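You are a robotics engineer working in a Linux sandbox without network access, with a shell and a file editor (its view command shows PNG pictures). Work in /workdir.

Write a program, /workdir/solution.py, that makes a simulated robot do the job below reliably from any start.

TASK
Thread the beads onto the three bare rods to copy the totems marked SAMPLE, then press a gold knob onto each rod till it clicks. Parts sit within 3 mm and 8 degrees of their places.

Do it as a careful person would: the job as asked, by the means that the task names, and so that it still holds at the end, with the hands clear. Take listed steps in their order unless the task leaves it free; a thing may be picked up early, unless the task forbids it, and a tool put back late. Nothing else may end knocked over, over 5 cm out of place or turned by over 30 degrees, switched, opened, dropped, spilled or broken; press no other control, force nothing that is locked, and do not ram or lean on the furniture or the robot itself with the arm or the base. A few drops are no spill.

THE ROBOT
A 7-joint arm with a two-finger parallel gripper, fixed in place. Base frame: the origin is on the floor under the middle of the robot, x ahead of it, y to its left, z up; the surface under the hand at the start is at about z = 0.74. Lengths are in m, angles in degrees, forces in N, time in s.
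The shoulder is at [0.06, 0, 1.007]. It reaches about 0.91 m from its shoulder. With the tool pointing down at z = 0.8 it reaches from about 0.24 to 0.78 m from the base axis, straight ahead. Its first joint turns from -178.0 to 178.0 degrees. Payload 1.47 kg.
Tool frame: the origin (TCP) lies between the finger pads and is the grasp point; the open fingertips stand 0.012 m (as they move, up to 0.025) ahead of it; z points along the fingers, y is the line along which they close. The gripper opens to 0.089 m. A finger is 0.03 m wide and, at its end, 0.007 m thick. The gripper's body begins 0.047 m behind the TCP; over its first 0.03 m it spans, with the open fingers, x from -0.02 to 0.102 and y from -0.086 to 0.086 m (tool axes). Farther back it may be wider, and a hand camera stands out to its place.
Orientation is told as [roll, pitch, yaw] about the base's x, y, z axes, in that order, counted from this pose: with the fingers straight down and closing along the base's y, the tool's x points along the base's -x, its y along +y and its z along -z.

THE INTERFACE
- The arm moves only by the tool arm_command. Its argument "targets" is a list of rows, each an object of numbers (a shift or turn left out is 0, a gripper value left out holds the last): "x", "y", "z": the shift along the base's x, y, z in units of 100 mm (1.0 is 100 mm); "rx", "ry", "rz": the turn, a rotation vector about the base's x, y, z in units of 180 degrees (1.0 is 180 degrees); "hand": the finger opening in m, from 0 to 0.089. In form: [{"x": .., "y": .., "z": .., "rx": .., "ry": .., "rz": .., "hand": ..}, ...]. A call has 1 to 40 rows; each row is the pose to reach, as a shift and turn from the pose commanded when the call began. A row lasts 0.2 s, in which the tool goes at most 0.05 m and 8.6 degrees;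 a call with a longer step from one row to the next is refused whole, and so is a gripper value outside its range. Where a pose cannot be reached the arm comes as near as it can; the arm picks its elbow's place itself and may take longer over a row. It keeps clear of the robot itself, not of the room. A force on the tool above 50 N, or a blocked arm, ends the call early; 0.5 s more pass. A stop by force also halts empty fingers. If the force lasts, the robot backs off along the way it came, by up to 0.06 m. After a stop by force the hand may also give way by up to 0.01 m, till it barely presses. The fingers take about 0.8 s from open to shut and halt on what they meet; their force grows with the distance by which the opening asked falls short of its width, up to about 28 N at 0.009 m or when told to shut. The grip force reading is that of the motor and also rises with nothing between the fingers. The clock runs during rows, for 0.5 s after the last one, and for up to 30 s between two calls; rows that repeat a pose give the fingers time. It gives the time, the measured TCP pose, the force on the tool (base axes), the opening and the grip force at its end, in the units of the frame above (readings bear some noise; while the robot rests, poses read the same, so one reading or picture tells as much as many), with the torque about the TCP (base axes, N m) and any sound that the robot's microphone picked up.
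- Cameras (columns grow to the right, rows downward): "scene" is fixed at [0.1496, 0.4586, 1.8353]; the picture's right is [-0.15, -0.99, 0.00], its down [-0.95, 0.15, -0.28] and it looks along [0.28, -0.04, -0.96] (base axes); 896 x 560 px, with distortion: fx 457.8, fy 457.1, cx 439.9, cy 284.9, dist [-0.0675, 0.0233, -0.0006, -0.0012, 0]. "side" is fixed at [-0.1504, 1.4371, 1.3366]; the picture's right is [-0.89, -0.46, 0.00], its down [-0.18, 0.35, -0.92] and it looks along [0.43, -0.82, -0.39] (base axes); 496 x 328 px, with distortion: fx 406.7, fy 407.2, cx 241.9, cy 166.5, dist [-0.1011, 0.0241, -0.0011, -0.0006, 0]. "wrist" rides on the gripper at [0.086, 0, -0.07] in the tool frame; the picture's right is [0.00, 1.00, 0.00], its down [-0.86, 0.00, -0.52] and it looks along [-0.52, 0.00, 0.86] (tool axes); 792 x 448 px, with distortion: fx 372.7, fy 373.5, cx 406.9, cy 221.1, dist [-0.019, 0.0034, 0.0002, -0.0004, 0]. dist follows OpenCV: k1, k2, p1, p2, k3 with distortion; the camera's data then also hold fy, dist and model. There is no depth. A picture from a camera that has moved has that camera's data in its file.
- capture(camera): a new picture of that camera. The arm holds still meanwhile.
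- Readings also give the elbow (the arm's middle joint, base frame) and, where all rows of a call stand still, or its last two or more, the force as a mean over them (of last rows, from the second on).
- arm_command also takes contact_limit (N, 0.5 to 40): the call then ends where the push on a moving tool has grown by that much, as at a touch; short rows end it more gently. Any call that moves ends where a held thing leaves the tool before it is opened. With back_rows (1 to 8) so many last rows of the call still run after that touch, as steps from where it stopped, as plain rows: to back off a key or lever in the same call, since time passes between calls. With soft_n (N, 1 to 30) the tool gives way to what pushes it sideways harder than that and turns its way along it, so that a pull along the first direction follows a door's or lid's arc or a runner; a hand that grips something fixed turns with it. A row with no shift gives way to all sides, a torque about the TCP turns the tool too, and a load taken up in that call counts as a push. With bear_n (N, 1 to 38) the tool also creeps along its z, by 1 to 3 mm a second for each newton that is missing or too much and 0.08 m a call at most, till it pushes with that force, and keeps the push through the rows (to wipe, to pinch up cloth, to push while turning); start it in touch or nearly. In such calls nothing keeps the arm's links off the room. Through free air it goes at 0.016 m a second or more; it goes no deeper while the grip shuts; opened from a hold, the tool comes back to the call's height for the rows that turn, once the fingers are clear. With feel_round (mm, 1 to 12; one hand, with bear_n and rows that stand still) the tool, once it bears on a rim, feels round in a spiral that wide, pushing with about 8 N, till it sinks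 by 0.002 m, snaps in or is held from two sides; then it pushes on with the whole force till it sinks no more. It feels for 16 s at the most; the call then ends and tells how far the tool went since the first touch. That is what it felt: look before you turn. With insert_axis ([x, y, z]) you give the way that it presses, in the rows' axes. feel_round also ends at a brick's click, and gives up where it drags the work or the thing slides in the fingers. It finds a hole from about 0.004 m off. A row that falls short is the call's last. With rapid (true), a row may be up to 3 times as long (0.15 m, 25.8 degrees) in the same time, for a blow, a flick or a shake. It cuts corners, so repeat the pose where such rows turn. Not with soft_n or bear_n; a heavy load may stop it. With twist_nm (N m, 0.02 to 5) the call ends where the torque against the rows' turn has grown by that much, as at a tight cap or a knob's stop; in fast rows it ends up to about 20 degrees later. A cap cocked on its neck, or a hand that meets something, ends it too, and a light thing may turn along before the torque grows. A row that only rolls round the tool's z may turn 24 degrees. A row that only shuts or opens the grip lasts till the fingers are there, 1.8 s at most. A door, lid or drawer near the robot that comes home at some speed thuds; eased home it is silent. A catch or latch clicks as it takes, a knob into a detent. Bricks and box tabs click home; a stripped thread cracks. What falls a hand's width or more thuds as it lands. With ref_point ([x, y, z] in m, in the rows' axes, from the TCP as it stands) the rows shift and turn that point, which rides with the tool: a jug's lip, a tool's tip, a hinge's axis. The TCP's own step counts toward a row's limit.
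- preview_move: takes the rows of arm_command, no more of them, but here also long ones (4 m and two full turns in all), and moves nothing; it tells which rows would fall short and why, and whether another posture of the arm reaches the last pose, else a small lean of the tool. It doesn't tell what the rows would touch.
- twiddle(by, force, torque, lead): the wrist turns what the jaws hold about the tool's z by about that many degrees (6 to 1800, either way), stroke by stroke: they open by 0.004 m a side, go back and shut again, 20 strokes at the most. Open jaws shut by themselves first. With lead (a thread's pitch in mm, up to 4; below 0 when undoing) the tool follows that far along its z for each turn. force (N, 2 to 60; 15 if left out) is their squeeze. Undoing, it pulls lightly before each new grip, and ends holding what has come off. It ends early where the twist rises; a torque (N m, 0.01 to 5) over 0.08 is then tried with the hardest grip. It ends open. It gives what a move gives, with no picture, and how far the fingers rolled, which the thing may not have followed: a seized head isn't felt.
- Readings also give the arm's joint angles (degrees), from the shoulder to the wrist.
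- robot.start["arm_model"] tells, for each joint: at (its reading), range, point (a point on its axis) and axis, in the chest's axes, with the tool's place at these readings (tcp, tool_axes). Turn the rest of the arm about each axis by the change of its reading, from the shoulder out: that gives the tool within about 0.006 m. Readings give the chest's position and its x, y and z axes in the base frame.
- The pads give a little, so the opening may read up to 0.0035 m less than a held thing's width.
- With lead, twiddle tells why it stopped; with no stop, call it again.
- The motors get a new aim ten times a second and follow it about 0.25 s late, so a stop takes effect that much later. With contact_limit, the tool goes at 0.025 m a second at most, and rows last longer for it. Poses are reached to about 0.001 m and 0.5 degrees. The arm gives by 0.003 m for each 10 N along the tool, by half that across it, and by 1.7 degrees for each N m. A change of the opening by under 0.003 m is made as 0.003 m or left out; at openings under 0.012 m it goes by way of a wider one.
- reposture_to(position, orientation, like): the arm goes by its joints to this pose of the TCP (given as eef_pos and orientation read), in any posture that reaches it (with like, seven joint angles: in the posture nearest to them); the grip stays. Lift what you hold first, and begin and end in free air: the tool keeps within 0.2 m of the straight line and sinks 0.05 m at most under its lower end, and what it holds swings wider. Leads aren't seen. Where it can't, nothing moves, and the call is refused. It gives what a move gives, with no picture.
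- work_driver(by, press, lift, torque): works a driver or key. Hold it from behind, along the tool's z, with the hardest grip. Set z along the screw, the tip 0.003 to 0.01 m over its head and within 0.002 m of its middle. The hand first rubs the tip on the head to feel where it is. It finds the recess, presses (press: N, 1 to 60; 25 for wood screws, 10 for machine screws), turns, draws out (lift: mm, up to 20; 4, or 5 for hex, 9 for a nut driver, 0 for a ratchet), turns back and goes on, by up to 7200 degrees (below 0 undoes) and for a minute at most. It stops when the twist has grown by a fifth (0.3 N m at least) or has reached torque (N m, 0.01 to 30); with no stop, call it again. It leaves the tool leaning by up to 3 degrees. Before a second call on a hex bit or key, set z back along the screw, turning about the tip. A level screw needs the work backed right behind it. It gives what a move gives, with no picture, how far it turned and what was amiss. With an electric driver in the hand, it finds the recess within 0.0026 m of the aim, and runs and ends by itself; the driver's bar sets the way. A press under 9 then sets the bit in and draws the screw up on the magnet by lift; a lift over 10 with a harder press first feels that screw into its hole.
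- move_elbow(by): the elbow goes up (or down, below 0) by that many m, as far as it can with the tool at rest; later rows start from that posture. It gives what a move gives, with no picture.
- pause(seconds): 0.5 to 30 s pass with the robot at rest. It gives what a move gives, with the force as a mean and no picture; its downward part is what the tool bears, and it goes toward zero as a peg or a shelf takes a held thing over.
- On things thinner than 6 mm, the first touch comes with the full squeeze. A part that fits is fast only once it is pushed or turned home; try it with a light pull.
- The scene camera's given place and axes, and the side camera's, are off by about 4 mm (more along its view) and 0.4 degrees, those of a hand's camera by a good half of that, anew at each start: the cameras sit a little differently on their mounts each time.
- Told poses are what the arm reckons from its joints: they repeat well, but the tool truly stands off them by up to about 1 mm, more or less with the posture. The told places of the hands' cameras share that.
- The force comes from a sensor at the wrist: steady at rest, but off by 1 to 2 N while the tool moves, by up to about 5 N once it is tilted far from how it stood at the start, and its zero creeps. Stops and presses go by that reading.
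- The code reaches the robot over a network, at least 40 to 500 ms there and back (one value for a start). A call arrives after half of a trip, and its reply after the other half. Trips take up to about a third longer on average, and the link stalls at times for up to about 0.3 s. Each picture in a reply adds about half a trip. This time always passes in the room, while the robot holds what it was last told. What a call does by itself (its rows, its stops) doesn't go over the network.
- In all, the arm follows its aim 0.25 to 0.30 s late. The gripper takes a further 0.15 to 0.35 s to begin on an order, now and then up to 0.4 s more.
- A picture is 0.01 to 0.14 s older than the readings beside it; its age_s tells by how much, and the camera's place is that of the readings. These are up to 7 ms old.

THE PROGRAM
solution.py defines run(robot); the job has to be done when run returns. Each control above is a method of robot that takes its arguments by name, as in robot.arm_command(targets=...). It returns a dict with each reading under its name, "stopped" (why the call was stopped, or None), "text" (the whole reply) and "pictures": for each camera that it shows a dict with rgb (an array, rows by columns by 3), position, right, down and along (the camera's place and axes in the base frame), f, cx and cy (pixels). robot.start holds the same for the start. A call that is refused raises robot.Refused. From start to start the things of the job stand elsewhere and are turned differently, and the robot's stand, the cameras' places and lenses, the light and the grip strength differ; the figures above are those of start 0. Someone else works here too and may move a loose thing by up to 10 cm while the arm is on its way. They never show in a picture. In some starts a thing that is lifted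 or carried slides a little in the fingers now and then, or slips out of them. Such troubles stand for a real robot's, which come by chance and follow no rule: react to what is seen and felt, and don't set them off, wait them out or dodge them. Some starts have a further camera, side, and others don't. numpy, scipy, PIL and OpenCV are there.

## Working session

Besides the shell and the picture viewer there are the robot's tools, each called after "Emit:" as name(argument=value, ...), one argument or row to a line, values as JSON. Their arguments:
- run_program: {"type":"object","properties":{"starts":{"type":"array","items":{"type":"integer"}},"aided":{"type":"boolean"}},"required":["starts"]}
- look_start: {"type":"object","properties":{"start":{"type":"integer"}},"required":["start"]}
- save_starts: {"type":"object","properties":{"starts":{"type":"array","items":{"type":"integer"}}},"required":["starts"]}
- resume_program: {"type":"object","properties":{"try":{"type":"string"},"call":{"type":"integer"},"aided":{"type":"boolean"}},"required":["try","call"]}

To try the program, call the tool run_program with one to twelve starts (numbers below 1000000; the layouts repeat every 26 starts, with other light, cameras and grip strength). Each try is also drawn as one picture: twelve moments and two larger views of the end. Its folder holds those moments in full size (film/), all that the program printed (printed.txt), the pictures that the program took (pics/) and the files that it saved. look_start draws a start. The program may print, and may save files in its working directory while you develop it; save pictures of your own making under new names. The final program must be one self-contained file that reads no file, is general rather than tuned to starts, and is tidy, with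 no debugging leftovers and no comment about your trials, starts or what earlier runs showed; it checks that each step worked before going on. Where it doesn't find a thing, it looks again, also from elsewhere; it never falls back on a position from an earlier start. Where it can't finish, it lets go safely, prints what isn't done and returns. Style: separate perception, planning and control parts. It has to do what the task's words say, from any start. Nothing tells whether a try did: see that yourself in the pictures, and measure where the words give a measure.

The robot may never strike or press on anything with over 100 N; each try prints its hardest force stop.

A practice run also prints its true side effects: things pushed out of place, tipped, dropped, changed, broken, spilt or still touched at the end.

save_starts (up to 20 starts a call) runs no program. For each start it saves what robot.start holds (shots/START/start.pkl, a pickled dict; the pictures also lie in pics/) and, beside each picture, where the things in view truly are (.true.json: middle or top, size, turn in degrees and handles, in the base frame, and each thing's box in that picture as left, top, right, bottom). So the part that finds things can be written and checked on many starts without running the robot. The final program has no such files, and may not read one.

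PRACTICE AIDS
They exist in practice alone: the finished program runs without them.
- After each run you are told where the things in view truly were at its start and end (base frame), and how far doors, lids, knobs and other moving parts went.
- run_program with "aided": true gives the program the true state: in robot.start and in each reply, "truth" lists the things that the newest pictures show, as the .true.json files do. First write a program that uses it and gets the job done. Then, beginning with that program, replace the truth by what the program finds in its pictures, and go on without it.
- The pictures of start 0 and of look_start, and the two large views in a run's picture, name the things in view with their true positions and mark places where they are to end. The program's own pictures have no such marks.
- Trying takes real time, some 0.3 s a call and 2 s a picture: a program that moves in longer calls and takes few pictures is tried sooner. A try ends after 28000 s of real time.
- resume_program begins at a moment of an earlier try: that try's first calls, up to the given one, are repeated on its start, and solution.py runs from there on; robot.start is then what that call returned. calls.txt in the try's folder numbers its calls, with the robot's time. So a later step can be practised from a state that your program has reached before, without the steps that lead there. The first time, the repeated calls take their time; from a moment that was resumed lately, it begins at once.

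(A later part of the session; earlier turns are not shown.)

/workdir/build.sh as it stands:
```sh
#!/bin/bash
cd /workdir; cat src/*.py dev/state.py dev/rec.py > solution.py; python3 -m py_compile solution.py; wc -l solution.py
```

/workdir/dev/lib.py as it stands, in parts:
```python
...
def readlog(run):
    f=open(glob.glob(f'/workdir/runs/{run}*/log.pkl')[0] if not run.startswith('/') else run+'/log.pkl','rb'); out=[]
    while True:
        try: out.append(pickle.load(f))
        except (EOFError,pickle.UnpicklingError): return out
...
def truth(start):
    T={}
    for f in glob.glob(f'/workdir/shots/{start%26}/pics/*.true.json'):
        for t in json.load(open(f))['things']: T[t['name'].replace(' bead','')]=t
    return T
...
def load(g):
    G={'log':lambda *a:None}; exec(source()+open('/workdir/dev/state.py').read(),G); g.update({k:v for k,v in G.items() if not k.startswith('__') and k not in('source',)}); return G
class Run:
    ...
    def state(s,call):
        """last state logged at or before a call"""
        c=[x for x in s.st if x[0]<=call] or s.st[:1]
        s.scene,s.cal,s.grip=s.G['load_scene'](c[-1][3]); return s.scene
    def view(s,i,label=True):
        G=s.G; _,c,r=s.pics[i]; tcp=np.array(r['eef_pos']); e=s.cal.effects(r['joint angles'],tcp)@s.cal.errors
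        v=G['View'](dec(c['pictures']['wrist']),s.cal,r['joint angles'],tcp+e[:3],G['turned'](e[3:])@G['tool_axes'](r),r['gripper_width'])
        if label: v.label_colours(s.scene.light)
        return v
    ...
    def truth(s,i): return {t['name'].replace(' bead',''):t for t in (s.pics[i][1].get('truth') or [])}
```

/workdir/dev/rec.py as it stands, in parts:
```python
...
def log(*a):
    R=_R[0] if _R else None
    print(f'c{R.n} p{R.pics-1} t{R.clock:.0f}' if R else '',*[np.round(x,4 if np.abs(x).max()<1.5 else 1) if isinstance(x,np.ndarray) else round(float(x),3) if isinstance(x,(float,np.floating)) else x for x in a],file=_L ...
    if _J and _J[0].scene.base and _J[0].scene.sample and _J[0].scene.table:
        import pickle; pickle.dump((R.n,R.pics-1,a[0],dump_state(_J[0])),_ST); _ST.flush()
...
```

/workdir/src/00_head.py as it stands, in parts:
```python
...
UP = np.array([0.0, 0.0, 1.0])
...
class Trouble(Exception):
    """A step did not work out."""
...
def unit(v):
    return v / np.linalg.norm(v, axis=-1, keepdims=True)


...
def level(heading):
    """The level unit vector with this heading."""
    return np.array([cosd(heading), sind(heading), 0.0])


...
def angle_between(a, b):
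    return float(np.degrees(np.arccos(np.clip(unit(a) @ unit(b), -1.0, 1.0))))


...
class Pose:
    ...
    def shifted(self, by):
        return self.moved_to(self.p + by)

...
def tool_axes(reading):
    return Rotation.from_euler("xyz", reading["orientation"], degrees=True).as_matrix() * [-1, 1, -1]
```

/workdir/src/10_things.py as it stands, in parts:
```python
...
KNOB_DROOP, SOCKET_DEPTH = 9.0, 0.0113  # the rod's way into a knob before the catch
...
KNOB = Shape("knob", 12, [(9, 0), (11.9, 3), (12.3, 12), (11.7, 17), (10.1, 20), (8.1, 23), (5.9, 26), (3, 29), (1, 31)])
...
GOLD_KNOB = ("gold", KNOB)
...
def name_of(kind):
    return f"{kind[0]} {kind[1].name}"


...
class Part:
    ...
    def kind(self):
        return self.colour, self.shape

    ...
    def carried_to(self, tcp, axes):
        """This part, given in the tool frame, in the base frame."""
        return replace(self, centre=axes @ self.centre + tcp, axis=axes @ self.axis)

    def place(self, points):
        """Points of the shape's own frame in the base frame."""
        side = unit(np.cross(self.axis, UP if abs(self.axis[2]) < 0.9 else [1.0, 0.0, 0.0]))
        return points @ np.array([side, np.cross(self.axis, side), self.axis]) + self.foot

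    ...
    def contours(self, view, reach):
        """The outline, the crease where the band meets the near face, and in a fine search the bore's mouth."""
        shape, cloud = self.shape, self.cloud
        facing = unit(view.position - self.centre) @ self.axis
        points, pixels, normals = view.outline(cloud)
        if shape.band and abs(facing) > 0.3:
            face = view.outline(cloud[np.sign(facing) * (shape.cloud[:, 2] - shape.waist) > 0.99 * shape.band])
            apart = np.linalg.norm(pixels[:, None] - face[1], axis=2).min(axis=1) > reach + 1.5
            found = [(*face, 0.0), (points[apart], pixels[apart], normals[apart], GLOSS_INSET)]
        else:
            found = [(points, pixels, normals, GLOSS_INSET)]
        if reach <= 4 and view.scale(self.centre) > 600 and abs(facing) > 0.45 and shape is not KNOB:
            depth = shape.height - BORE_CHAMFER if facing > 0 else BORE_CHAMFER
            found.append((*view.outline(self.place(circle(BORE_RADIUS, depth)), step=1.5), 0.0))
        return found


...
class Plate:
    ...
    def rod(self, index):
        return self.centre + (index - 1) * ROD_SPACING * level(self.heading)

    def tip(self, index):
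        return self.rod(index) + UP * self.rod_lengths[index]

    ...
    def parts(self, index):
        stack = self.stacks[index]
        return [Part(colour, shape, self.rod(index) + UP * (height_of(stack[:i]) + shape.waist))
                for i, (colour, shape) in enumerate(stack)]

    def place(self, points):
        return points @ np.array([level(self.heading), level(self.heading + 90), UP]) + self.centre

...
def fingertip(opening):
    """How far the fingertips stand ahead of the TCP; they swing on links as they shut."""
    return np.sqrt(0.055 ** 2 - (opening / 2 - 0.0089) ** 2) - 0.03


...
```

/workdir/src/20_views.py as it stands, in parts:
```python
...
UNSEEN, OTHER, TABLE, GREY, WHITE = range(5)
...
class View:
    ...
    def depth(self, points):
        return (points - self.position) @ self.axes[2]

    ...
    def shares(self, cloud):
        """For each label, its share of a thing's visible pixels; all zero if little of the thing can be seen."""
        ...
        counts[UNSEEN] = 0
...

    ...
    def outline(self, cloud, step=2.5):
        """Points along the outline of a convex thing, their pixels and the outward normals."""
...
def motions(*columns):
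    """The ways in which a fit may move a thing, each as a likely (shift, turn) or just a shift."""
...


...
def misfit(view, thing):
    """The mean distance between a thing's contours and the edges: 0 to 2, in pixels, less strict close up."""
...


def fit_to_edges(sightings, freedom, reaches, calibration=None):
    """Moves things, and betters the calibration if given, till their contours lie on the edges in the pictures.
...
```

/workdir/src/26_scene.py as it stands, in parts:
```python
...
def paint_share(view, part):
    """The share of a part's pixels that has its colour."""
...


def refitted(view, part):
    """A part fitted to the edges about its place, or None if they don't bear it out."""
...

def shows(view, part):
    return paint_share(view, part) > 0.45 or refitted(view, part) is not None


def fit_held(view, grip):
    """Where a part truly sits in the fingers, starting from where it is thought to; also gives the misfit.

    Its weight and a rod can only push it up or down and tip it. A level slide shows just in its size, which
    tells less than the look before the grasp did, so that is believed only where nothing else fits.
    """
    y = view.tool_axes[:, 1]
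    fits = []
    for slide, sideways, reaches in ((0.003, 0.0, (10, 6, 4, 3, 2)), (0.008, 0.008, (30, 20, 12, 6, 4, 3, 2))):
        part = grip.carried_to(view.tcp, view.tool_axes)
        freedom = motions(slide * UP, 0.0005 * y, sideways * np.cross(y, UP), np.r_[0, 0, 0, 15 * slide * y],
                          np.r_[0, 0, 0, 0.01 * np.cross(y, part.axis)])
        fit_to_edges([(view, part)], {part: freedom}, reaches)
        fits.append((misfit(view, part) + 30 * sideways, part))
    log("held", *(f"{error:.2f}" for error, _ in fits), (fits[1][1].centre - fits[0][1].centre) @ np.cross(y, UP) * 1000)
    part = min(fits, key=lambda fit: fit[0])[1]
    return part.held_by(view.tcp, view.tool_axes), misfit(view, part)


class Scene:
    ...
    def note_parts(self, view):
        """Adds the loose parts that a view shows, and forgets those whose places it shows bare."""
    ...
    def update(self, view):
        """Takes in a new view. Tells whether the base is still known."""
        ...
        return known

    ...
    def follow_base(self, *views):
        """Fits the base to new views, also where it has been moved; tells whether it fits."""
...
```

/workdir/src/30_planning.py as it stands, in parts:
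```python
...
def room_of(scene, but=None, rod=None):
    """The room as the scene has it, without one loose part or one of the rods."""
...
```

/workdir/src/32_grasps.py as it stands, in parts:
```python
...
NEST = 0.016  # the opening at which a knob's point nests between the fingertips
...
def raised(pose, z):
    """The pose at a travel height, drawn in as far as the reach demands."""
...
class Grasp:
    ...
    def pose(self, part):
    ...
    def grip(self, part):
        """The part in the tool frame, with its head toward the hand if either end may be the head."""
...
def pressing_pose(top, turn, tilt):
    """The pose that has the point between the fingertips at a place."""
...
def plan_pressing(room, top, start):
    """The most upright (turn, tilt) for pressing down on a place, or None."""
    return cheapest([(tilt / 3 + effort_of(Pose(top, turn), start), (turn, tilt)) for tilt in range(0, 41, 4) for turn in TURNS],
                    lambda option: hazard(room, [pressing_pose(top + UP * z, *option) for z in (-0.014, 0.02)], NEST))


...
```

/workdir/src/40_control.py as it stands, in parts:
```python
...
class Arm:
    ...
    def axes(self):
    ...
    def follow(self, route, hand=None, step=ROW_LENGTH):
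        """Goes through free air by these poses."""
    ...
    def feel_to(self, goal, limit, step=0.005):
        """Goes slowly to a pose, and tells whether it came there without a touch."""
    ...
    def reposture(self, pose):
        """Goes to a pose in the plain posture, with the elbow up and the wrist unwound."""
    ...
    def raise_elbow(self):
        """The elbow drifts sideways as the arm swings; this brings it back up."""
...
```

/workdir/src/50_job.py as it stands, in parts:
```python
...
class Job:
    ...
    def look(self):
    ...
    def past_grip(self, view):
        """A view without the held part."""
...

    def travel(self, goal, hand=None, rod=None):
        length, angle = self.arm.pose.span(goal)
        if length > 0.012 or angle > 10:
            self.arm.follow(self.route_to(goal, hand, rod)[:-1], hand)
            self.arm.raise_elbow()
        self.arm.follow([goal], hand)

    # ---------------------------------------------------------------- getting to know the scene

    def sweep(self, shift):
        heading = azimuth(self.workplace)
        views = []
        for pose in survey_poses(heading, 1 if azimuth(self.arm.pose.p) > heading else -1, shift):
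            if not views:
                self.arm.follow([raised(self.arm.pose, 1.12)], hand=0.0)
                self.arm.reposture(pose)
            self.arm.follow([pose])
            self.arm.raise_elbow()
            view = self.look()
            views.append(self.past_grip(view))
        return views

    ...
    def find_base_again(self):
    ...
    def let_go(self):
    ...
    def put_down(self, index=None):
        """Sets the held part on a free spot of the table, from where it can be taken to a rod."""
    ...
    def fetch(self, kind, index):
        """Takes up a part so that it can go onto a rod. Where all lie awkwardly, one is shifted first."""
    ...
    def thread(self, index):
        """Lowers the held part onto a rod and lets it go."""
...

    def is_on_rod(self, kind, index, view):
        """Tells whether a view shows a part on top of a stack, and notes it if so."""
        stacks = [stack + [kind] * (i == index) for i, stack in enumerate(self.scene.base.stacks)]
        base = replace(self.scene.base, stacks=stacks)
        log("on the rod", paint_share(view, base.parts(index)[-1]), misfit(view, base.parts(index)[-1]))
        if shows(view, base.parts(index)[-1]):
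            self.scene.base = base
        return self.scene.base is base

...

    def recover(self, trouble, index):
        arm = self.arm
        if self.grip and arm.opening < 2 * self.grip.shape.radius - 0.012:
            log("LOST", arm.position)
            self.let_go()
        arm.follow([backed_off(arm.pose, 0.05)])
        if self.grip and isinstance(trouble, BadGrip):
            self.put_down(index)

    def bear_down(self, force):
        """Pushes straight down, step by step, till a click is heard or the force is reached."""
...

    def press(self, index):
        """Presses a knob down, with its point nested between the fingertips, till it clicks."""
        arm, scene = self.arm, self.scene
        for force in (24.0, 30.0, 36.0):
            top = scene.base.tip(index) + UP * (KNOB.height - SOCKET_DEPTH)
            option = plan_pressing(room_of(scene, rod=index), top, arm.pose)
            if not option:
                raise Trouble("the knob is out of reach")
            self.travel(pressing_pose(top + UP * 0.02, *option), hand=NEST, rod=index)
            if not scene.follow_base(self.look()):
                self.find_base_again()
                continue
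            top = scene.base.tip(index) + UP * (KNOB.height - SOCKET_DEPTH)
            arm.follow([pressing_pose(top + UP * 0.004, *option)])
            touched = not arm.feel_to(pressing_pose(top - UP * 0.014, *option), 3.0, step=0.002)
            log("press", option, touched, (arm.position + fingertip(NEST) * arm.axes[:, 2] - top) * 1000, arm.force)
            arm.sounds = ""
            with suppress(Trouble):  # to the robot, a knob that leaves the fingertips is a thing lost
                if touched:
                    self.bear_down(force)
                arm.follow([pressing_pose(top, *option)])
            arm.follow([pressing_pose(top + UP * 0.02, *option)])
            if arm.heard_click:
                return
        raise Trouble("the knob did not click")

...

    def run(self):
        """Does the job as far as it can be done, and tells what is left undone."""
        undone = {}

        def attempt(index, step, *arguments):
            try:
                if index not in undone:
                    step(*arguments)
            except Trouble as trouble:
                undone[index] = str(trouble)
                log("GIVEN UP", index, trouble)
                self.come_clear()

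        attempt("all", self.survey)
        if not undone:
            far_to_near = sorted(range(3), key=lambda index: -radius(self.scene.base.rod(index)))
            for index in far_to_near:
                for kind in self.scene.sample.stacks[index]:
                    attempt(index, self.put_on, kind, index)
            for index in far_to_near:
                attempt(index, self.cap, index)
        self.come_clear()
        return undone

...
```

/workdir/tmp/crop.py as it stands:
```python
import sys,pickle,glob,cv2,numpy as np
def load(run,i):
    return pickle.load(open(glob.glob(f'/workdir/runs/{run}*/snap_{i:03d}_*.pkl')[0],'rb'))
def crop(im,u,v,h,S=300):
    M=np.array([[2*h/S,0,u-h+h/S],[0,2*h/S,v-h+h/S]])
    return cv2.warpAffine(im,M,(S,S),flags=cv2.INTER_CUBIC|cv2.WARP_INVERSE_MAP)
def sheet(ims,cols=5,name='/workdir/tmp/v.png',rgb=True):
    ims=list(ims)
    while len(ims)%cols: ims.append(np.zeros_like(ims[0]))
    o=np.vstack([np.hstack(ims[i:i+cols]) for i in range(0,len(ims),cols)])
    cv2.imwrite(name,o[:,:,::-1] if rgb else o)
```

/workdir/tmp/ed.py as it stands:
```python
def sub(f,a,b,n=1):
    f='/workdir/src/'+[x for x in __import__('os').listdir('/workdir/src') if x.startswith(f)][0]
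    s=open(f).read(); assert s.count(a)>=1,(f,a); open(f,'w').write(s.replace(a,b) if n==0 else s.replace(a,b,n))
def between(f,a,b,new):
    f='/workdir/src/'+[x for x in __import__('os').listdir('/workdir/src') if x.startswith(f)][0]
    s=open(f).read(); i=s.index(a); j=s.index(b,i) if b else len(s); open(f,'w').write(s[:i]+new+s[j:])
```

```bash
cd /workdir && cat > tmp/a.py <<'E'
import sys; sys.path.insert(0,'dev'); sys.path.insert(0,'tmp')
from lib import *
G=load(globals())
import collections
def cases(pattern):
    for d in sorted(glob.glob(f'/workdir/runs/{pattern}*')):
        run=d.split('/')[-1]; R=Run(G,run); last=None
        for k,x in enumerate(R.st):
            if x[2]=='gripped': last=k
            if x[2] in('put down','TROUBLE'): last=None
            if x[2]=='held' and last is not None:
                R.state(x[0]-0); R.scene,R.cal,R.grip=G['load_scene'](x[3]); last=None
                yield run,R,x[1],R.view(x[1]),R.grip
if __name__=='__main__':
  out=[]
  for pat in sys.argv[1:]:
    for run,R,p,v,old in cases(pat):
        t=R.truth(p).get(name_of(old.kind)); row=[]
        y=v.tool_axes[:,1]
        for slide,sideways,reaches in ((0.001,0,(3,2,2)),(0.003, 0.0, (10, 6, 4, 3, 2)), (0.008, 0.008, (30, 20, 12, 6, 4, 3, 2))):
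            part=old.carried_to(v.tcp,v.tool_axes); p0=part.centre
            freedom = motions(slide * UP, 0.0005 * y, sideways * np.cross(y, UP), np.r_[0, 0, 0, 15 * slide * y],np.r_[0, 0, 0, 0.01 * np.cross(y, part.axis)])
            fit_to_edges([(v,part)],{part:freedom},reaches)
            row.append((misfit(v,part),angle_between(part.axis,UP),(part.centre-p0)[2]*1000))
        out.append((run,p,name_of(old.kind),t['tilt'] if t else None,row))
        if min(r[0] for r in row)>0.5 or row[0][0]-min(r[0] for r in row)>0.05 or row[1][0]-row[0][0]>0.15 or (t and t['tilt']>1):
            print(run[-3:],p,name_of(old.kind),t['tilt'] if t else None,' | '.join(f'{a:.2f} {b:.0f}° {c:.1f}' for a,b,c in row))
  print(len(out))
E
python3 tmp/a.py 017 018
```

```text
100 14 green bell 0 0.56 1° -1.3 | 0.56 1° -1.3 | 0.26 1° 1.3
100 26 yellow barrel 0 0.48 0° 1.5 | 0.21 1° 1.8 | 0.16 1° 0.8
100 38 yellow disc 5 0.26 3° 0.1 | 0.24 3° 0.2 | 0.82 8° 2.0
100 42 red ball 0 0.78 1° 0.2 | 0.52 2° 0.5 | 0.26 2° -1.5
100 46 white disc 0 0.13 0° 1.4 | 1.05 9° -1.5 | 0.84 4° 3.6
100 51 green barrel 0 0.26 0° -0.5 | 0.26 1° -0.6 | 0.18 1° 0.4
100 55 pink diamond 1 0.33 0° -0.9 | 0.80 11° -3.6 | 0.79 5° 0.9
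100 60 blue disc 0 0.21 1° 1.0 | 0.95 8° -2.0 | 0.83 4° 2.4
100 69 blue barrel 0 0.31 1° 0.1 | 0.31 1° 0.1 | 0.17 1° 1.6
100 77 green disc None 0.61 1° 1.0 | 0.58 1° 1.1 | 1.07 6° 0.5
100 81 yellow ball None 0.36 0° -0.8 | 0.32 1° -1.0 | 0.26 2° -2.0
100 85 gold knob None 0.35 0° 1.0 | 0.20 2° 1.2 | 0.07 0° 1.2
100 90 gold knob None 0.29 0° -0.7 | 0.24 2° -0.6 | 0.16 0° -0.9
100 97 gold knob None 0.46 0° 0.6 | 0.33 3° 1.1 | 0.16 2° 0.8
t56 17 white ball 0 0.33 1° 0.4 | 0.31 2° 0.3 | 0.20 2° -0.5
t56 25 yellow barrel 0 0.32 0° 1.2 | 0.31 1° 1.2 | 0.23 1° 0.3
t56 49 yellow ball None 0.31 1° -0.1 | 0.28 2° -0.3 | 0.18 2° -1.0
t56 61 red ball 0 0.35 0° 0.5 | 0.34 1° 0.4 | 0.23 1° -0.4
t56 65 white disc 5 0.49 1° 1.3 | 0.49 1° 1.6 | 0.49 1° 1.5
t56 81 gold knob None 0.41 0° 0.2 | 0.38 1° 0.3 | 0.33 2° 0.4
t56 86 gold knob None 0.29 0° -0.1 | 0.27 1° 0.0 | 0.16 1° -0.0
t56 93 gold knob None 0.46 0° -0.2 | 0.48 0° -0.1 | 0.30 2° -0.2
t86 18 blue barrel 0 0.31 0° -0.8 | 0.30 0° -0.8 | 0.25 1° -1.7
t86 30 yellow ball None 0.49 0° 1.4 | 0.28 3° 1.6 | 0.39 1° 0.7
t86 38 yellow disc 0 0.51 2° 1.2 | 0.88 7° -1.4 | 0.75 4° 1.1
t86 43 red ball 2 1.39 0° -0.5 | 0.60 0° 1.7 | 0.15 2° -0.7
t86 47 white disc 1 1.33 0° -0.0 | 0.86 6° -0.1 | 0.74 3° 2.6
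t86 56 pink diamond 1 0.23 1° 0.4 | 0.74 9° -1.9 | 0.74 7° -0.7
t86 61 blue disc 0 0.82 1° 1.2 | 0.88 6° -0.8 | 0.79 4° 1.3
t86 66 green bell 0 0.40 1° 1.2 | 0.39 1° 1.1 | 0.16 0° -0.0
t86 70 white ball 0 0.49 1° -0.4 | 0.50 2° -0.6 | 0.30 2° -1.8
t86 78 yellow barrel 3 1.46 0° 0.5 | 0.44 3° 2.3 | 0.21 4° 0.9
t86 104 gold knob None 0.86 0° 0.6 | 0.62 4° 0.3 | 0.17 11° 0.8
59
```

```bash
cd /workdir && python3 - <<'E'
import sys; sys.path.insert(0,'tmp')
from ed import *
sub('10','''        """The outline, the crease where the band meets the near face, and in a fine search the bore's mouth."""
        shape, cloud = self.shape, self.cloud
        facing = unit(view.position - self.centre) @ self.axis
        points, pixels, normals = view.outline(cloud)
        if shape.band and abs(facing) > 0.3:''','''        """The outline, the crease where the band meets the near face, and in a fine search the bore's mouth."""
        shape, cloud = self.shape, self.cloud
        facing = unit(view.position - self.centre) @ self.axis
        points, pixels, normals = view.outline(cloud)
        if shape.band and abs(facing) > 0.3 and view.depth(self.centre) > 0.135:  # close up, the crease is too soft''')
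E
cat >> tmp/a.py <<'E'
E
sed -i 's/out.append((run,p,name_of(old.kind),t\[.tilt.\] if t else None,row))/out.append(v.depth(part.centre))/; s/if min(r\[0\] for r in row)>0.5 or .*/if old.shape.band:/; s/  print(len(out))/  print(min(out),max(out))/' tmp/a.py; python3 tmp/a.py 016 017 018
```

```text
100 22 pink disc 0 0.19 0° 1.3 | 0.19 1° 1.4 | 0.15 0° 0.7
100 30 blue diamond 0 0.26 0° 1.4 | 0.26 0° 1.4 | 0.12 0° 0.5
100 38 yellow disc 5 0.27 3° 0.3 | 0.19 4° 0.3 | 0.16 5° -0.4
100 46 white disc 0 0.12 0° 1.4 | 0.12 0° 1.4 | 0.11 1° 1.3
100 55 pink diamond 1 0.23 0° -0.7 | 0.23 0° -0.7 | 0.10 0° 0.2
100 60 blue disc 0 0.21 1° 1.0 | 0.21 1° 1.1 | 0.14 1° -0.2
100 73 white diamond 0 0.14 0° 0.3 | 0.14 0° 0.3 | 0.14 0° 0.5
100 77 green disc None 0.47 1° 1.0 | 0.46 1° 1.1 | 0.46 0° 0.9
t56 21 pink disc 0 0.15 0° 0.6 | 0.15 0° 0.6 | 0.13 1° -0.1
t56 29 blue diamond 1 0.22 0° 1.2 | 0.21 0° 1.2 | 0.12 1° 0.4
t56 41 white diamond 0 0.10 1° 0.4 | 0.10 1° 0.4 | 0.08 0° 0.7
t56 45 green disc None 0.17 1° -0.1 | 0.17 1° -0.1 | 0.14 1° -0.8
t56 57 yellow disc 0 0.18 0° 0.6 | 0.18 0° 0.6 | 0.10 1° -0.6
t56 65 white disc 5 0.44 1° 1.3 | 0.46 1° 1.7 | 0.45 2° 1.3
t56 73 pink diamond 0 0.07 0° 0.2 | 0.07 0° 0.2 | 0.07 0° 0.2
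t56 77 blue disc 0 0.14 0° 0.3 | 0.14 0° 0.3 | 0.10 1° -0.5
t86 22 white diamond 0 0.43 0° 1.8 | 0.42 1° 1.9 | 0.14 0° 0.2
t86 26 green disc None 0.23 0° -0.5 | 0.23 1° -0.6 | 0.20 0° -0.2
t86 38 yellow disc 0 0.50 1° 0.9 | 0.46 2° 1.3 | 0.16 0° -1.2
t86 47 white disc 1 1.07 0° 0.2 | 0.48 3° 2.9 | 0.18 1° -0.2
t86 56 pink diamond 1 0.24 0° 0.4 | 0.23 0° 0.4 | 0.13 0° -0.3
t86 61 blue disc 0 0.57 0° 1.3 | 0.53 1° 1.5 | 0.25 1° -1.2
t86 74 pink disc 0 0.27 1° 0.6 | 0.27 1° 0.6 | 0.10 1° -1.0
t86 82 blue diamond 0 0.15 1° -0.0 | 0.15 1° -0.0 | 0.09 0° -0.6
0.11050505586808547 0.13055462970920312
```

```bash
cd /workdir && sed -i 's/view.depth(self.centre) > 0.135:/view.depth(self.centre) > 0.15:/' src/10_things.py && grep -h " press (" runs/018*/dev.txt | cut -d' ' -f4- | head -12; cat > tmp/b.py <<'E'
import sys; sys.path.insert(0,'dev'); sys.path.insert(0,'tmp')
from lib import *
G=load(globals())
import collections
T=collections.defaultdict(list); N=collections.defaultdict(list)
for pat in sys.argv[1:]:
  for d in sorted(glob.glob(f'/workdir/runs/{pat}*')):
    run=d.split('/')[-1]; R=Run(G,run)
    for k,x in enumerate(R.st):
        if x[2]!='on the rod' or k+1>=len(R.st): continue
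        R.scene,R.cal,R.grip=G['load_scene'](x[3]); s=R.scene; nxt=G['load_scene'](R.st[k+1][3])[0]
        idx=[i for i in range(3) if len(nxt.base.stacks[i])>len(s.base.stacks[i])]
        if not idx: continue
        i=idx[0]; base=replace(s.base,stacks=nxt.base.stacks); v=R.view(x[1]); part=base.parts(i)[-1]
        if part.shape is KNOB: continue
        def stat(part):
            sh=v.shares(part.cloud); r=refitted(v,part)
            return paint_share(v,part),sh[WHITE+1:].sum(),misfit(v,part),(np.linalg.norm(r.centre-part.centre)*1000 if r else -1)
        T[name_of(part.kind)].append(stat(part))
        n=len(base.stacks[i])
        if n<len(s.sample.stacks[i]):
            b2=replace(base,stacks=[st+[s.sample.stacks[i][n]]*(j==i) for j,st in enumerate(base.stacks)]); p2=b2.parts(i)[-1]
            N[name_of(p2.kind)].append(stat(p2))
f=lambda A:' '.join(f'{a:.2f}-{b:.2f}' for a,b in zip(np.min(A,0),np.max(A,0)))
for k in T: print(f'{k:15}',len(T[k]),f(T[k]),sum(t[3]<0 for t in T[k]),'|',f(N[k]) if N[k] else '',sum(t[3]>=0 for t in N[k]))
E
python3 tmp/b.py 017 018; ls runs | tail -20
```

```text
press (np.int64(0), 20) True [ 0.5  0.8 -8.3] [-0.2  0.4  0.7]
press (np.int64(0), 4) True [ 0.2  0.5 -8.7] [0.1 0.  0.6]
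press (np.int64(0), 0) True [ 0.8  0.7 -8.9] [-0.1  0.7  0.8]
press (np.int64(0), 0) True [ 0.6  0.4 -9.2] [-0.3 -0.2  1. ]
press (np.int64(0), 0) True [ 0.7  0.3 -9.4] [-0.6 -0.1  0.8]
press (np.int64(0), 0) True [ 0.6 -0.  -9.1] [-0.9  0.   1.2]
press (np.int64(0), 24) False [ -0.2   0.2 -14.3] [-0.9 -0.1 -0.4]
press (np.int64(0), 24) False [ -0.   -0.1 -14.2] [-0.4 -0.1 -0.5]
press (np.int64(0), 24) False [  0.1  -0.1 -14. ] [-0.6  0.3 -0.4]
press (np.int64(0), 8) True [ 0.4 -0.1 -9.6] [-0.7 -0.1  0. ]
press (np.int64(0), 0) True [ 0.4 -0.2 -9.5] [-0.9  0.3 -0.3]
green bell      3 0.92-0.95 0.92-0.95 0.85-0.98 0.64-0.86 0 |  0
white ball      3 0.34-0.73 0.01-0.03 0.81-0.88 -1.00-0.54 1 | 0.07-0.24 0.65-0.87 1.40-1.71 -1.00--1.00 0
pink disc       3 0.78-0.88 0.78-0.88 1.00-1.12 -1.00--1.00 3 | 0.00-0.00 0.03-0.13 1.54-1.68 -1.00--1.00 0
yellow barrel   3 0.74-0.80 0.81-0.91 0.89-1.04 -1.00-0.46 2 | 0.00-0.00 0.77-0.83 1.49-1.65 -1.00--1.00 0
blue diamond    3 0.76-0.81 0.79-0.82 0.48-0.73 0.19-0.67 0 | 0.00-0.00 0.38-0.56 1.61-1.69 -1.00--1.00 0
blue bell       3 0.87-0.92 0.87-0.92 0.68-0.82 0.61-0.78 0 |  0
yellow disc     3 0.77-0.85 0.77-0.85 0.75-1.21 -1.00-0.56 2 | 0.00-0.00 0.62-0.67 1.51-1.60 -1.00--1.00 0
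red ball        3 0.70-0.77 0.80-0.84 0.78-0.87 0.19-0.57 0 | 0.00-0.00 0.74-0.87 1.22-1.57 -1.00--1.00 0
white disc      3 0.53-0.82 0.00-0.01 0.70-1.18 -1.00--1.00 3 | 0.13-0.29 0.48-0.52 1.59-1.64 -1.00--1.00 0
green barrel    3 0.80-0.86 0.80-0.86 0.96-1.07 -1.00-0.73 2 | 0.00-0.00 0.00-0.00 1.55-1.71 -1.00--1.00 0
pink diamond    3 0.62-0.86 0.62-0.86 0.66-1.24 0.29-1.10 0 | 0.00-0.00 0.31-0.32 1.34-1.62 -1.00--1.00 0
blue disc       3 0.80-0.83 0.81-0.84 0.49-1.28 -1.00-0.94 1 | 0.00-0.00 0.41-0.57 1.32-1.69 -1.00--1.00 0
orange bell     3 0.81-0.87 0.81-0.87 0.76-0.94 0.38-0.86 0 |  0
blue barrel     3 0.66-0.71 0.66-0.73 0.87-1.03 -1.00-0.99 1 | 0.00-0.00 0.57-0.78 1.53-1.57 -1.00--1.00 0
white diamond   3 0.52-0.86 0.00-0.00 0.72-1.00 0.35-0.70 0 | 0.31-0.35 0.35-0.44 1.58-1.66 -1.00--1.00 0
green disc      3 0.84-0.88 0.84-0.88 0.73-0.91 -1.00-0.51 1 | 0.00-0.00 0.00-0.02 1.50-1.59 -1.00--1.00 0
yellow ball     3 0.83-0.89 0.84-0.89 0.65-0.77 0.42-0.65 0 | 0.00-0.00 0.69-0.92 1.45-1.61 -1.00--1.00 0
010_start21
011_start26
011_start30
011_start33
012_start27
012_start34
012_start39
012_start48
013_start47
014_start47
015_start47
016_start52
016_start55
016_start60
016_start74
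017_start74
018_start100
018_start56
018_start81
018_start86
```

```bash
cd /workdir && python3 - <<'E'
import sys; sys.path.insert(0,'tmp')
from ed import *
between('26','def shows(view, part):','def fit_held','''def shows(view, bead):
    """Tells whether a view shows a bead at its place. Much else looks white, so a white one has to hide all paint."""
    if bead.colour == "white":
        return view.shares(bead.cloud)[WHITE + 1:].sum() < 0.15 and misfit(view, bead) < 1.4
    return paint_share(view, bead) > 0.45


''')
sub('50','''                self.arm.follow([raised(self.arm.pose, 1.12)], hand=0.0)
                self.arm.reposture(pose)
            self.arm.follow([pose])
            self.arm.raise_elbow()
            view = self.look()
            views.append(self.past_grip(view))
''','''                self.arm.follow([raised(self.arm.pose, 1.12)], hand=0.0)
            self.arm.follow([pose])
            self.arm.raise_elbow()
            views.append(self.past_grip(self.look()))
''')
between('50','    def is_on_rod','    def recover','''    def sees_on_rod(self, kind, index):
        """Tells whether a bead lies on top of a stack; where the first look doesn't show it, it looks from elsewhere."""
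        scene = self.scene
        for shift in (0.0, 0.04):
            if shift:
                self.travel(self.arm.pose.shifted(shift * (UP + level(self.arm.pose.heading))), hand=0.06)
            view = self.look()
            with_bead = scene.base.topped(index, kind)
            log("on the rod", paint_share(view, with_bead.parts(index)[-1]), misfit(view, with_bead.parts(index)[-1]))
            if shows(view, with_bead.parts(index)[-1]):
                return True
            if not scene.update(view):
                self.find_base_again()
        return False

    def put_on(self, kind, index, holds):
        """Gets a part of this kind onto a rod; `holds` is the check that it is there."""
        for _ in range(8):
            try:
                if not self.grip:
                    self.fetch(kind, index)
                self.thread(index)
            except Hopeless:
                raise
            except Trouble as trouble:
                log("TROUBLE", trouble)
                over_rod = np.hypot(*(self.arm.position - self.scene.base.rod(index))[:2]) < 0.05
                self.recover(trouble, index)
                if self.grip or not over_rod:
                    continue
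            if holds(kind, index):
                self.scene.base = self.scene.base.topped(index, kind)
                return
        raise Trouble(f"the {name_of(kind)} could not be put on its rod")

''')
E
grep -n "def recover" -A 12 src/50_job.py
```

```text
291:    def recover(self, trouble, index):
292-        arm = self.arm
293-        if self.grip and arm.opening < 2 * self.grip.shape.radius - 0.012:
294-            log("LOST", arm.position)
295-            self.let_go()
296-        arm.follow([backed_off(arm.pose, 0.05)])
297-        if self.grip and isinstance(trouble, BadGrip):
298-            self.put_down(index)
299-
300-    def bear_down(self, force):
301-        """Pushes straight down, step by step, till a click is heard or the force is reached."""
302-        arm = self.arm
303-        start, unloaded, arm.sounds = arm.position, arm.force, ""
```

```bash
cd /workdir && python3 - <<'E'
import sys; sys.path.insert(0,'tmp')
from ed import *
sub('10','''    def place(self, points):
        return points @ np.array([level(self.heading)''','''    def topped(self, index, kind):
        """The same plate with one more part on a rod."""
        return replace(self, stacks=[stack + [kind] * (i == index) for i, stack in enumerate(self.stacks)])

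    def place(self, points):
        return points @ np.array([level(self.heading)''')
between('50','    def sees_on_rod','    def put_on','''    def sees_on_rod(self, kind, index):
        """Tells whether a bead lies on top of a stack. Where one look doesn't show it, it looks from elsewhere."""
        scene = self.scene
        if shows(self.look(), scene.base.topped(index, kind).parts(index)[-1]):
            return True
        log("LOOK AGAIN")
        self.hover_over(scene.base.tip(index) + UP * 0.05, opening=0.06)
        view = self.look()
        self.locate_base(view)
        found = shows(view, scene.base.topped(index, kind).parts(index)[-1])
        if not found:
            scene.note_parts(view)
        return found

''')
between('50','    def recover','    def bear_down','''    def recover(self, trouble, index):
        """Takes the hand up, and sets down a part that has to be grasped anew."""
        arm = self.arm
        if self.grip and arm.opening < 2 * self.grip.shape.radius - 0.012:
            log("LOST", arm.position)
            self.let_go()
        with suppress(Trouble):
            arm.follow([arm.pose.shifted(UP * 0.05)])
        if self.grip and isinstance(trouble, BadGrip):
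            self.put_down(index)

''')
between('50','    def press(self','    def run(self','''    def press_home(self, kind, index):
        """Presses a knob down, with its point nested between the fingertips, till it clicks.

        Tells whether one is there at all: that is felt, as in a picture a yellow bead may pass for it.
        """
        arm, scene = self.arm, self.scene
        point = UP * (kind[1].height - SOCKET_DEPTH)
        for force in (24.0, 30.0, 36.0):
            lean = self.hover_over(scene.base.tip(index) + point + UP * 0.02, NEST, rod=index)
            self.locate_base(self.look())
            top = scene.base.tip(index) + point
            arm.follow([pressing_pose(top + UP * 0.004, *lean)])
            touched = not arm.feel_to(pressing_pose(top - UP * 0.017, *lean), 3.0, step=0.002)
            log("press", lean, touched, (arm.position + fingertip(NEST) * arm.axes[:, 2] - top) * 1000, arm.force)
            arm.sounds = ""
            with suppress(Trouble):  # to the robot, a knob that leaves the fingertips is a thing lost
                if touched:
                    self.bear_down(force)
                arm.follow([pressing_pose(top, *lean)])
            arm.follow([pressing_pose(top + UP * 0.02, *lean)])
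            if arm.heard_click or not touched:
                return touched
        raise Trouble("the knob did not click")

''')
sub('50','''                    attempt(index, self.put_on, kind, index)
            for index in far_to_near:
                attempt(index, self.cap, index)''','''                    attempt(index, self.put_on, kind, index, self.sees_on_rod)
            for index in far_to_near:
                attempt(index, self.put_on, GOLD_KNOB, index, self.press_home)''')
sub('50','''    # ---------------------------------------------------------------- getting to know the scene
''','''    def hover_over(self, point, opening, rod=None):
        """Brings the fingertips to a point over the base, as upright as they can be. Gives their (turn, tilt)."""
        lean = plan_pressing(room_of(self.scene, rod=rod), point, self.arm.pose)
        if not lean:
            raise Trouble("the rod is out of reach")
        self.travel(pressing_pose(point, *lean), opening, rod)
        return lean

    # ---------------------------------------------------------------- getting to know the scene
''')
sub('32','for z in (-0.014, 0.02)]','for z in (-0.037, 0.0)]')
sub('32','''    """The most upright (turn, tilt) for pressing down on a place, or None."""''','''    """The most upright (turn, tilt) for pressing down from a place, or None."""''')
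E
grep -n "find_base_again" src/*.py
```

```text
src/50_job.py:124:            self.find_base_again()
src/50_job.py:131:    def find_base_again(self):
src/50_job.py:214:                self.find_base_again()
```

```bash
cd /workdir && python3 - <<'E'
import sys; sys.path.insert(0,'tmp')
from ed import *
between('50','    def hover_over','    # ------------------------------------------------------------','''    def hover_over(self, index, height, opening):
        """Brings the fingertips over a rod, as upright as they can be. Gives their (turn, tilt) and the view from there."""
        scene = self.scene
        for _ in range(3):
            point = scene.base.tip(index) + UP * height
            lean = plan_pressing(room_of(scene, rod=index), point, self.arm.pose)
            if not lean:
                raise Trouble("the rod is out of reach")
            self.travel(pressing_pose(point, *lean), opening, rod=index)
            view = self.look()
            if not scene.follow_base(view):
                self.find_base_again()
            elif np.linalg.norm(scene.base.tip(index) + UP * height - point) < 0.008:
                return lean, view
        raise Trouble("the base's place stays unsure")

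''')
sub('50','''        self.hover_over(scene.base.tip(index) + UP * 0.05, opening=0.06)
        view = self.look()
        self.locate_base(view)
''','''        _, view = self.hover_over(index, 0.05, opening=0.06)
''')
sub('50','''        point = UP * (kind[1].height - SOCKET_DEPTH)
''','''        height = kind[1].height - SOCKET_DEPTH
''')
sub('50','''            lean = self.hover_over(scene.base.tip(index) + point + UP * 0.02, NEST, rod=index)
            self.locate_base(self.look())
            top = scene.base.tip(index) + point
''','''            lean, _ = self.hover_over(index, height + 0.02, NEST)
            top = scene.base.tip(index) + UP * height
''')
E
./build.sh; sed -n '/def sees_on_rod/,/^def run/p' src/50_job.py | head -60; python3 - <<'E'
import pickle
import sys; sys.path.insert(0,'/workdir/dev')
from lib import *
for r in sorted(glob.glob('/workdir/runs/01[5-8]*')):
    L=readlog(r); print(r[-10:],[ (n,x.get('stopped','')[:18] if x.get('stopped') else '') for n,k,x in L if x.get('stopped') and 'left the tool' in x['stopped'] and abs(x['eef_pos'][2])>0].__len__(), L[0][2]['joint angles'], L[-1][2].get('clock'))
E
```

```text
1918 solution.py
    def sees_on_rod(self, kind, index):
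        """Tells whether a bead lies on top of a stack. Where one look doesn't show it, it looks from elsewhere."""
        scene = self.scene
        if shows(self.look(), scene.base.topped(index, kind).parts(index)[-1]):
            return True
        log("LOOK AGAIN")
        _, view = self.hover_over(index, 0.05, opening=0.06)
        found = shows(view, scene.base.topped(index, kind).parts(index)[-1])
        if not found:
            scene.note_parts(view)
        return found

    def put_on(self, kind, index, holds):
        """Gets a part of this kind onto a rod; `holds` is the check that it is there."""
        for _ in range(8):
            try:
                if not self.grip:
                    self.fetch(kind, index)
                self.thread(index)
            except Hopeless:
                raise
            except Trouble as trouble:
                log("TROUBLE", trouble)
                over_rod = np.hypot(*(self.arm.position - self.scene.base.rod(index))[:2]) < 0.05
                self.recover(trouble, index)
                if self.grip or not over_rod:
                    continue
            if holds(kind, index):
                self.scene.base = self.scene.base.topped(index, kind)
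                return
        raise Trouble(f"the {name_of(kind)} could not be put on its rod")

    def recover(self, trouble, index):
        """Takes the hand up, and sets down a part that has to be grasped anew."""
        arm = self.arm
        if self.grip and arm.opening < 2 * self.grip.shape.radius - 0.012:
            log("LOST", arm.position)
            self.let_go()
        with suppress(Trouble):
            arm.follow([arm.pose.shifted(UP * 0.05)])
        if self.grip and isinstance(trouble, BadGrip):
            self.put_down(index)

    def bear_down(self, force):
        """Pushes straight down, step by step, till a click is heard or the force is reached."""
        arm = self.arm
        start, unloaded, arm.sounds = arm.position, arm.force, ""
        for _ in range(18):
            load = arm.force - unloaded
            if arm.heard_click or load[2] > force:
                break
            give = 0.0004 * at_height(load, 0) / max(1, np.hypot(*load[:2]) / 5)
            arm.push(at_height(start + give - arm.position, -0.0025))
        log("pressed", (arm.position - start) * 1000, arm.force - unloaded)

    def press_home(self, kind, index):
        """Presses a knob down, with its point nested between the fingertips, till it clicks.

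        Tells whether one is there at all: that is felt, as in a picture a yellow bead may pass for it.
        """
15_start47 0 [-32.3, -20.1, 5.2, 121.4, 1.7, 78.5, 152.3] 916.7
16_start52 0 [54.1, -14.4, -20.0, 115.1, -5.0, 78.4, -144.4] 642.3
16_start55 1 [73.3, -36.5, -37.7, 119.9, -21.4, 90.4, -138.7] 875.0
16_start60 1 [64.2, -12.3, 1.6, 114.1, 0.4, 78.2, -114.1] 744.2
16_start74 0 [-95.0, -44.4, 60.2, 115.5, 37.4, 90.4, 136.6] 839.1
17_start74 1 [-24.1, 41.9, 10.2, 72.0, 40.7, 45.3, 102.3] 753.8
8_start100 3 [31.1, 0.9, 3.4, 105.5, -0.1, 73.6, -145.4] 987.9
18_start56 3 [-36.1, 1.3, -3.3, 105.1, 0.1, 73.4, 140.7] 956.6
18_start81 0 [79.1, -17.3, -0.2, 121.6, -0.1, 75.7, -101.1] 4.0
18_start86 5 [74.0, 4.1, 0.6, 104.3, -0.1, 71.6, -105.3] 882.9
```

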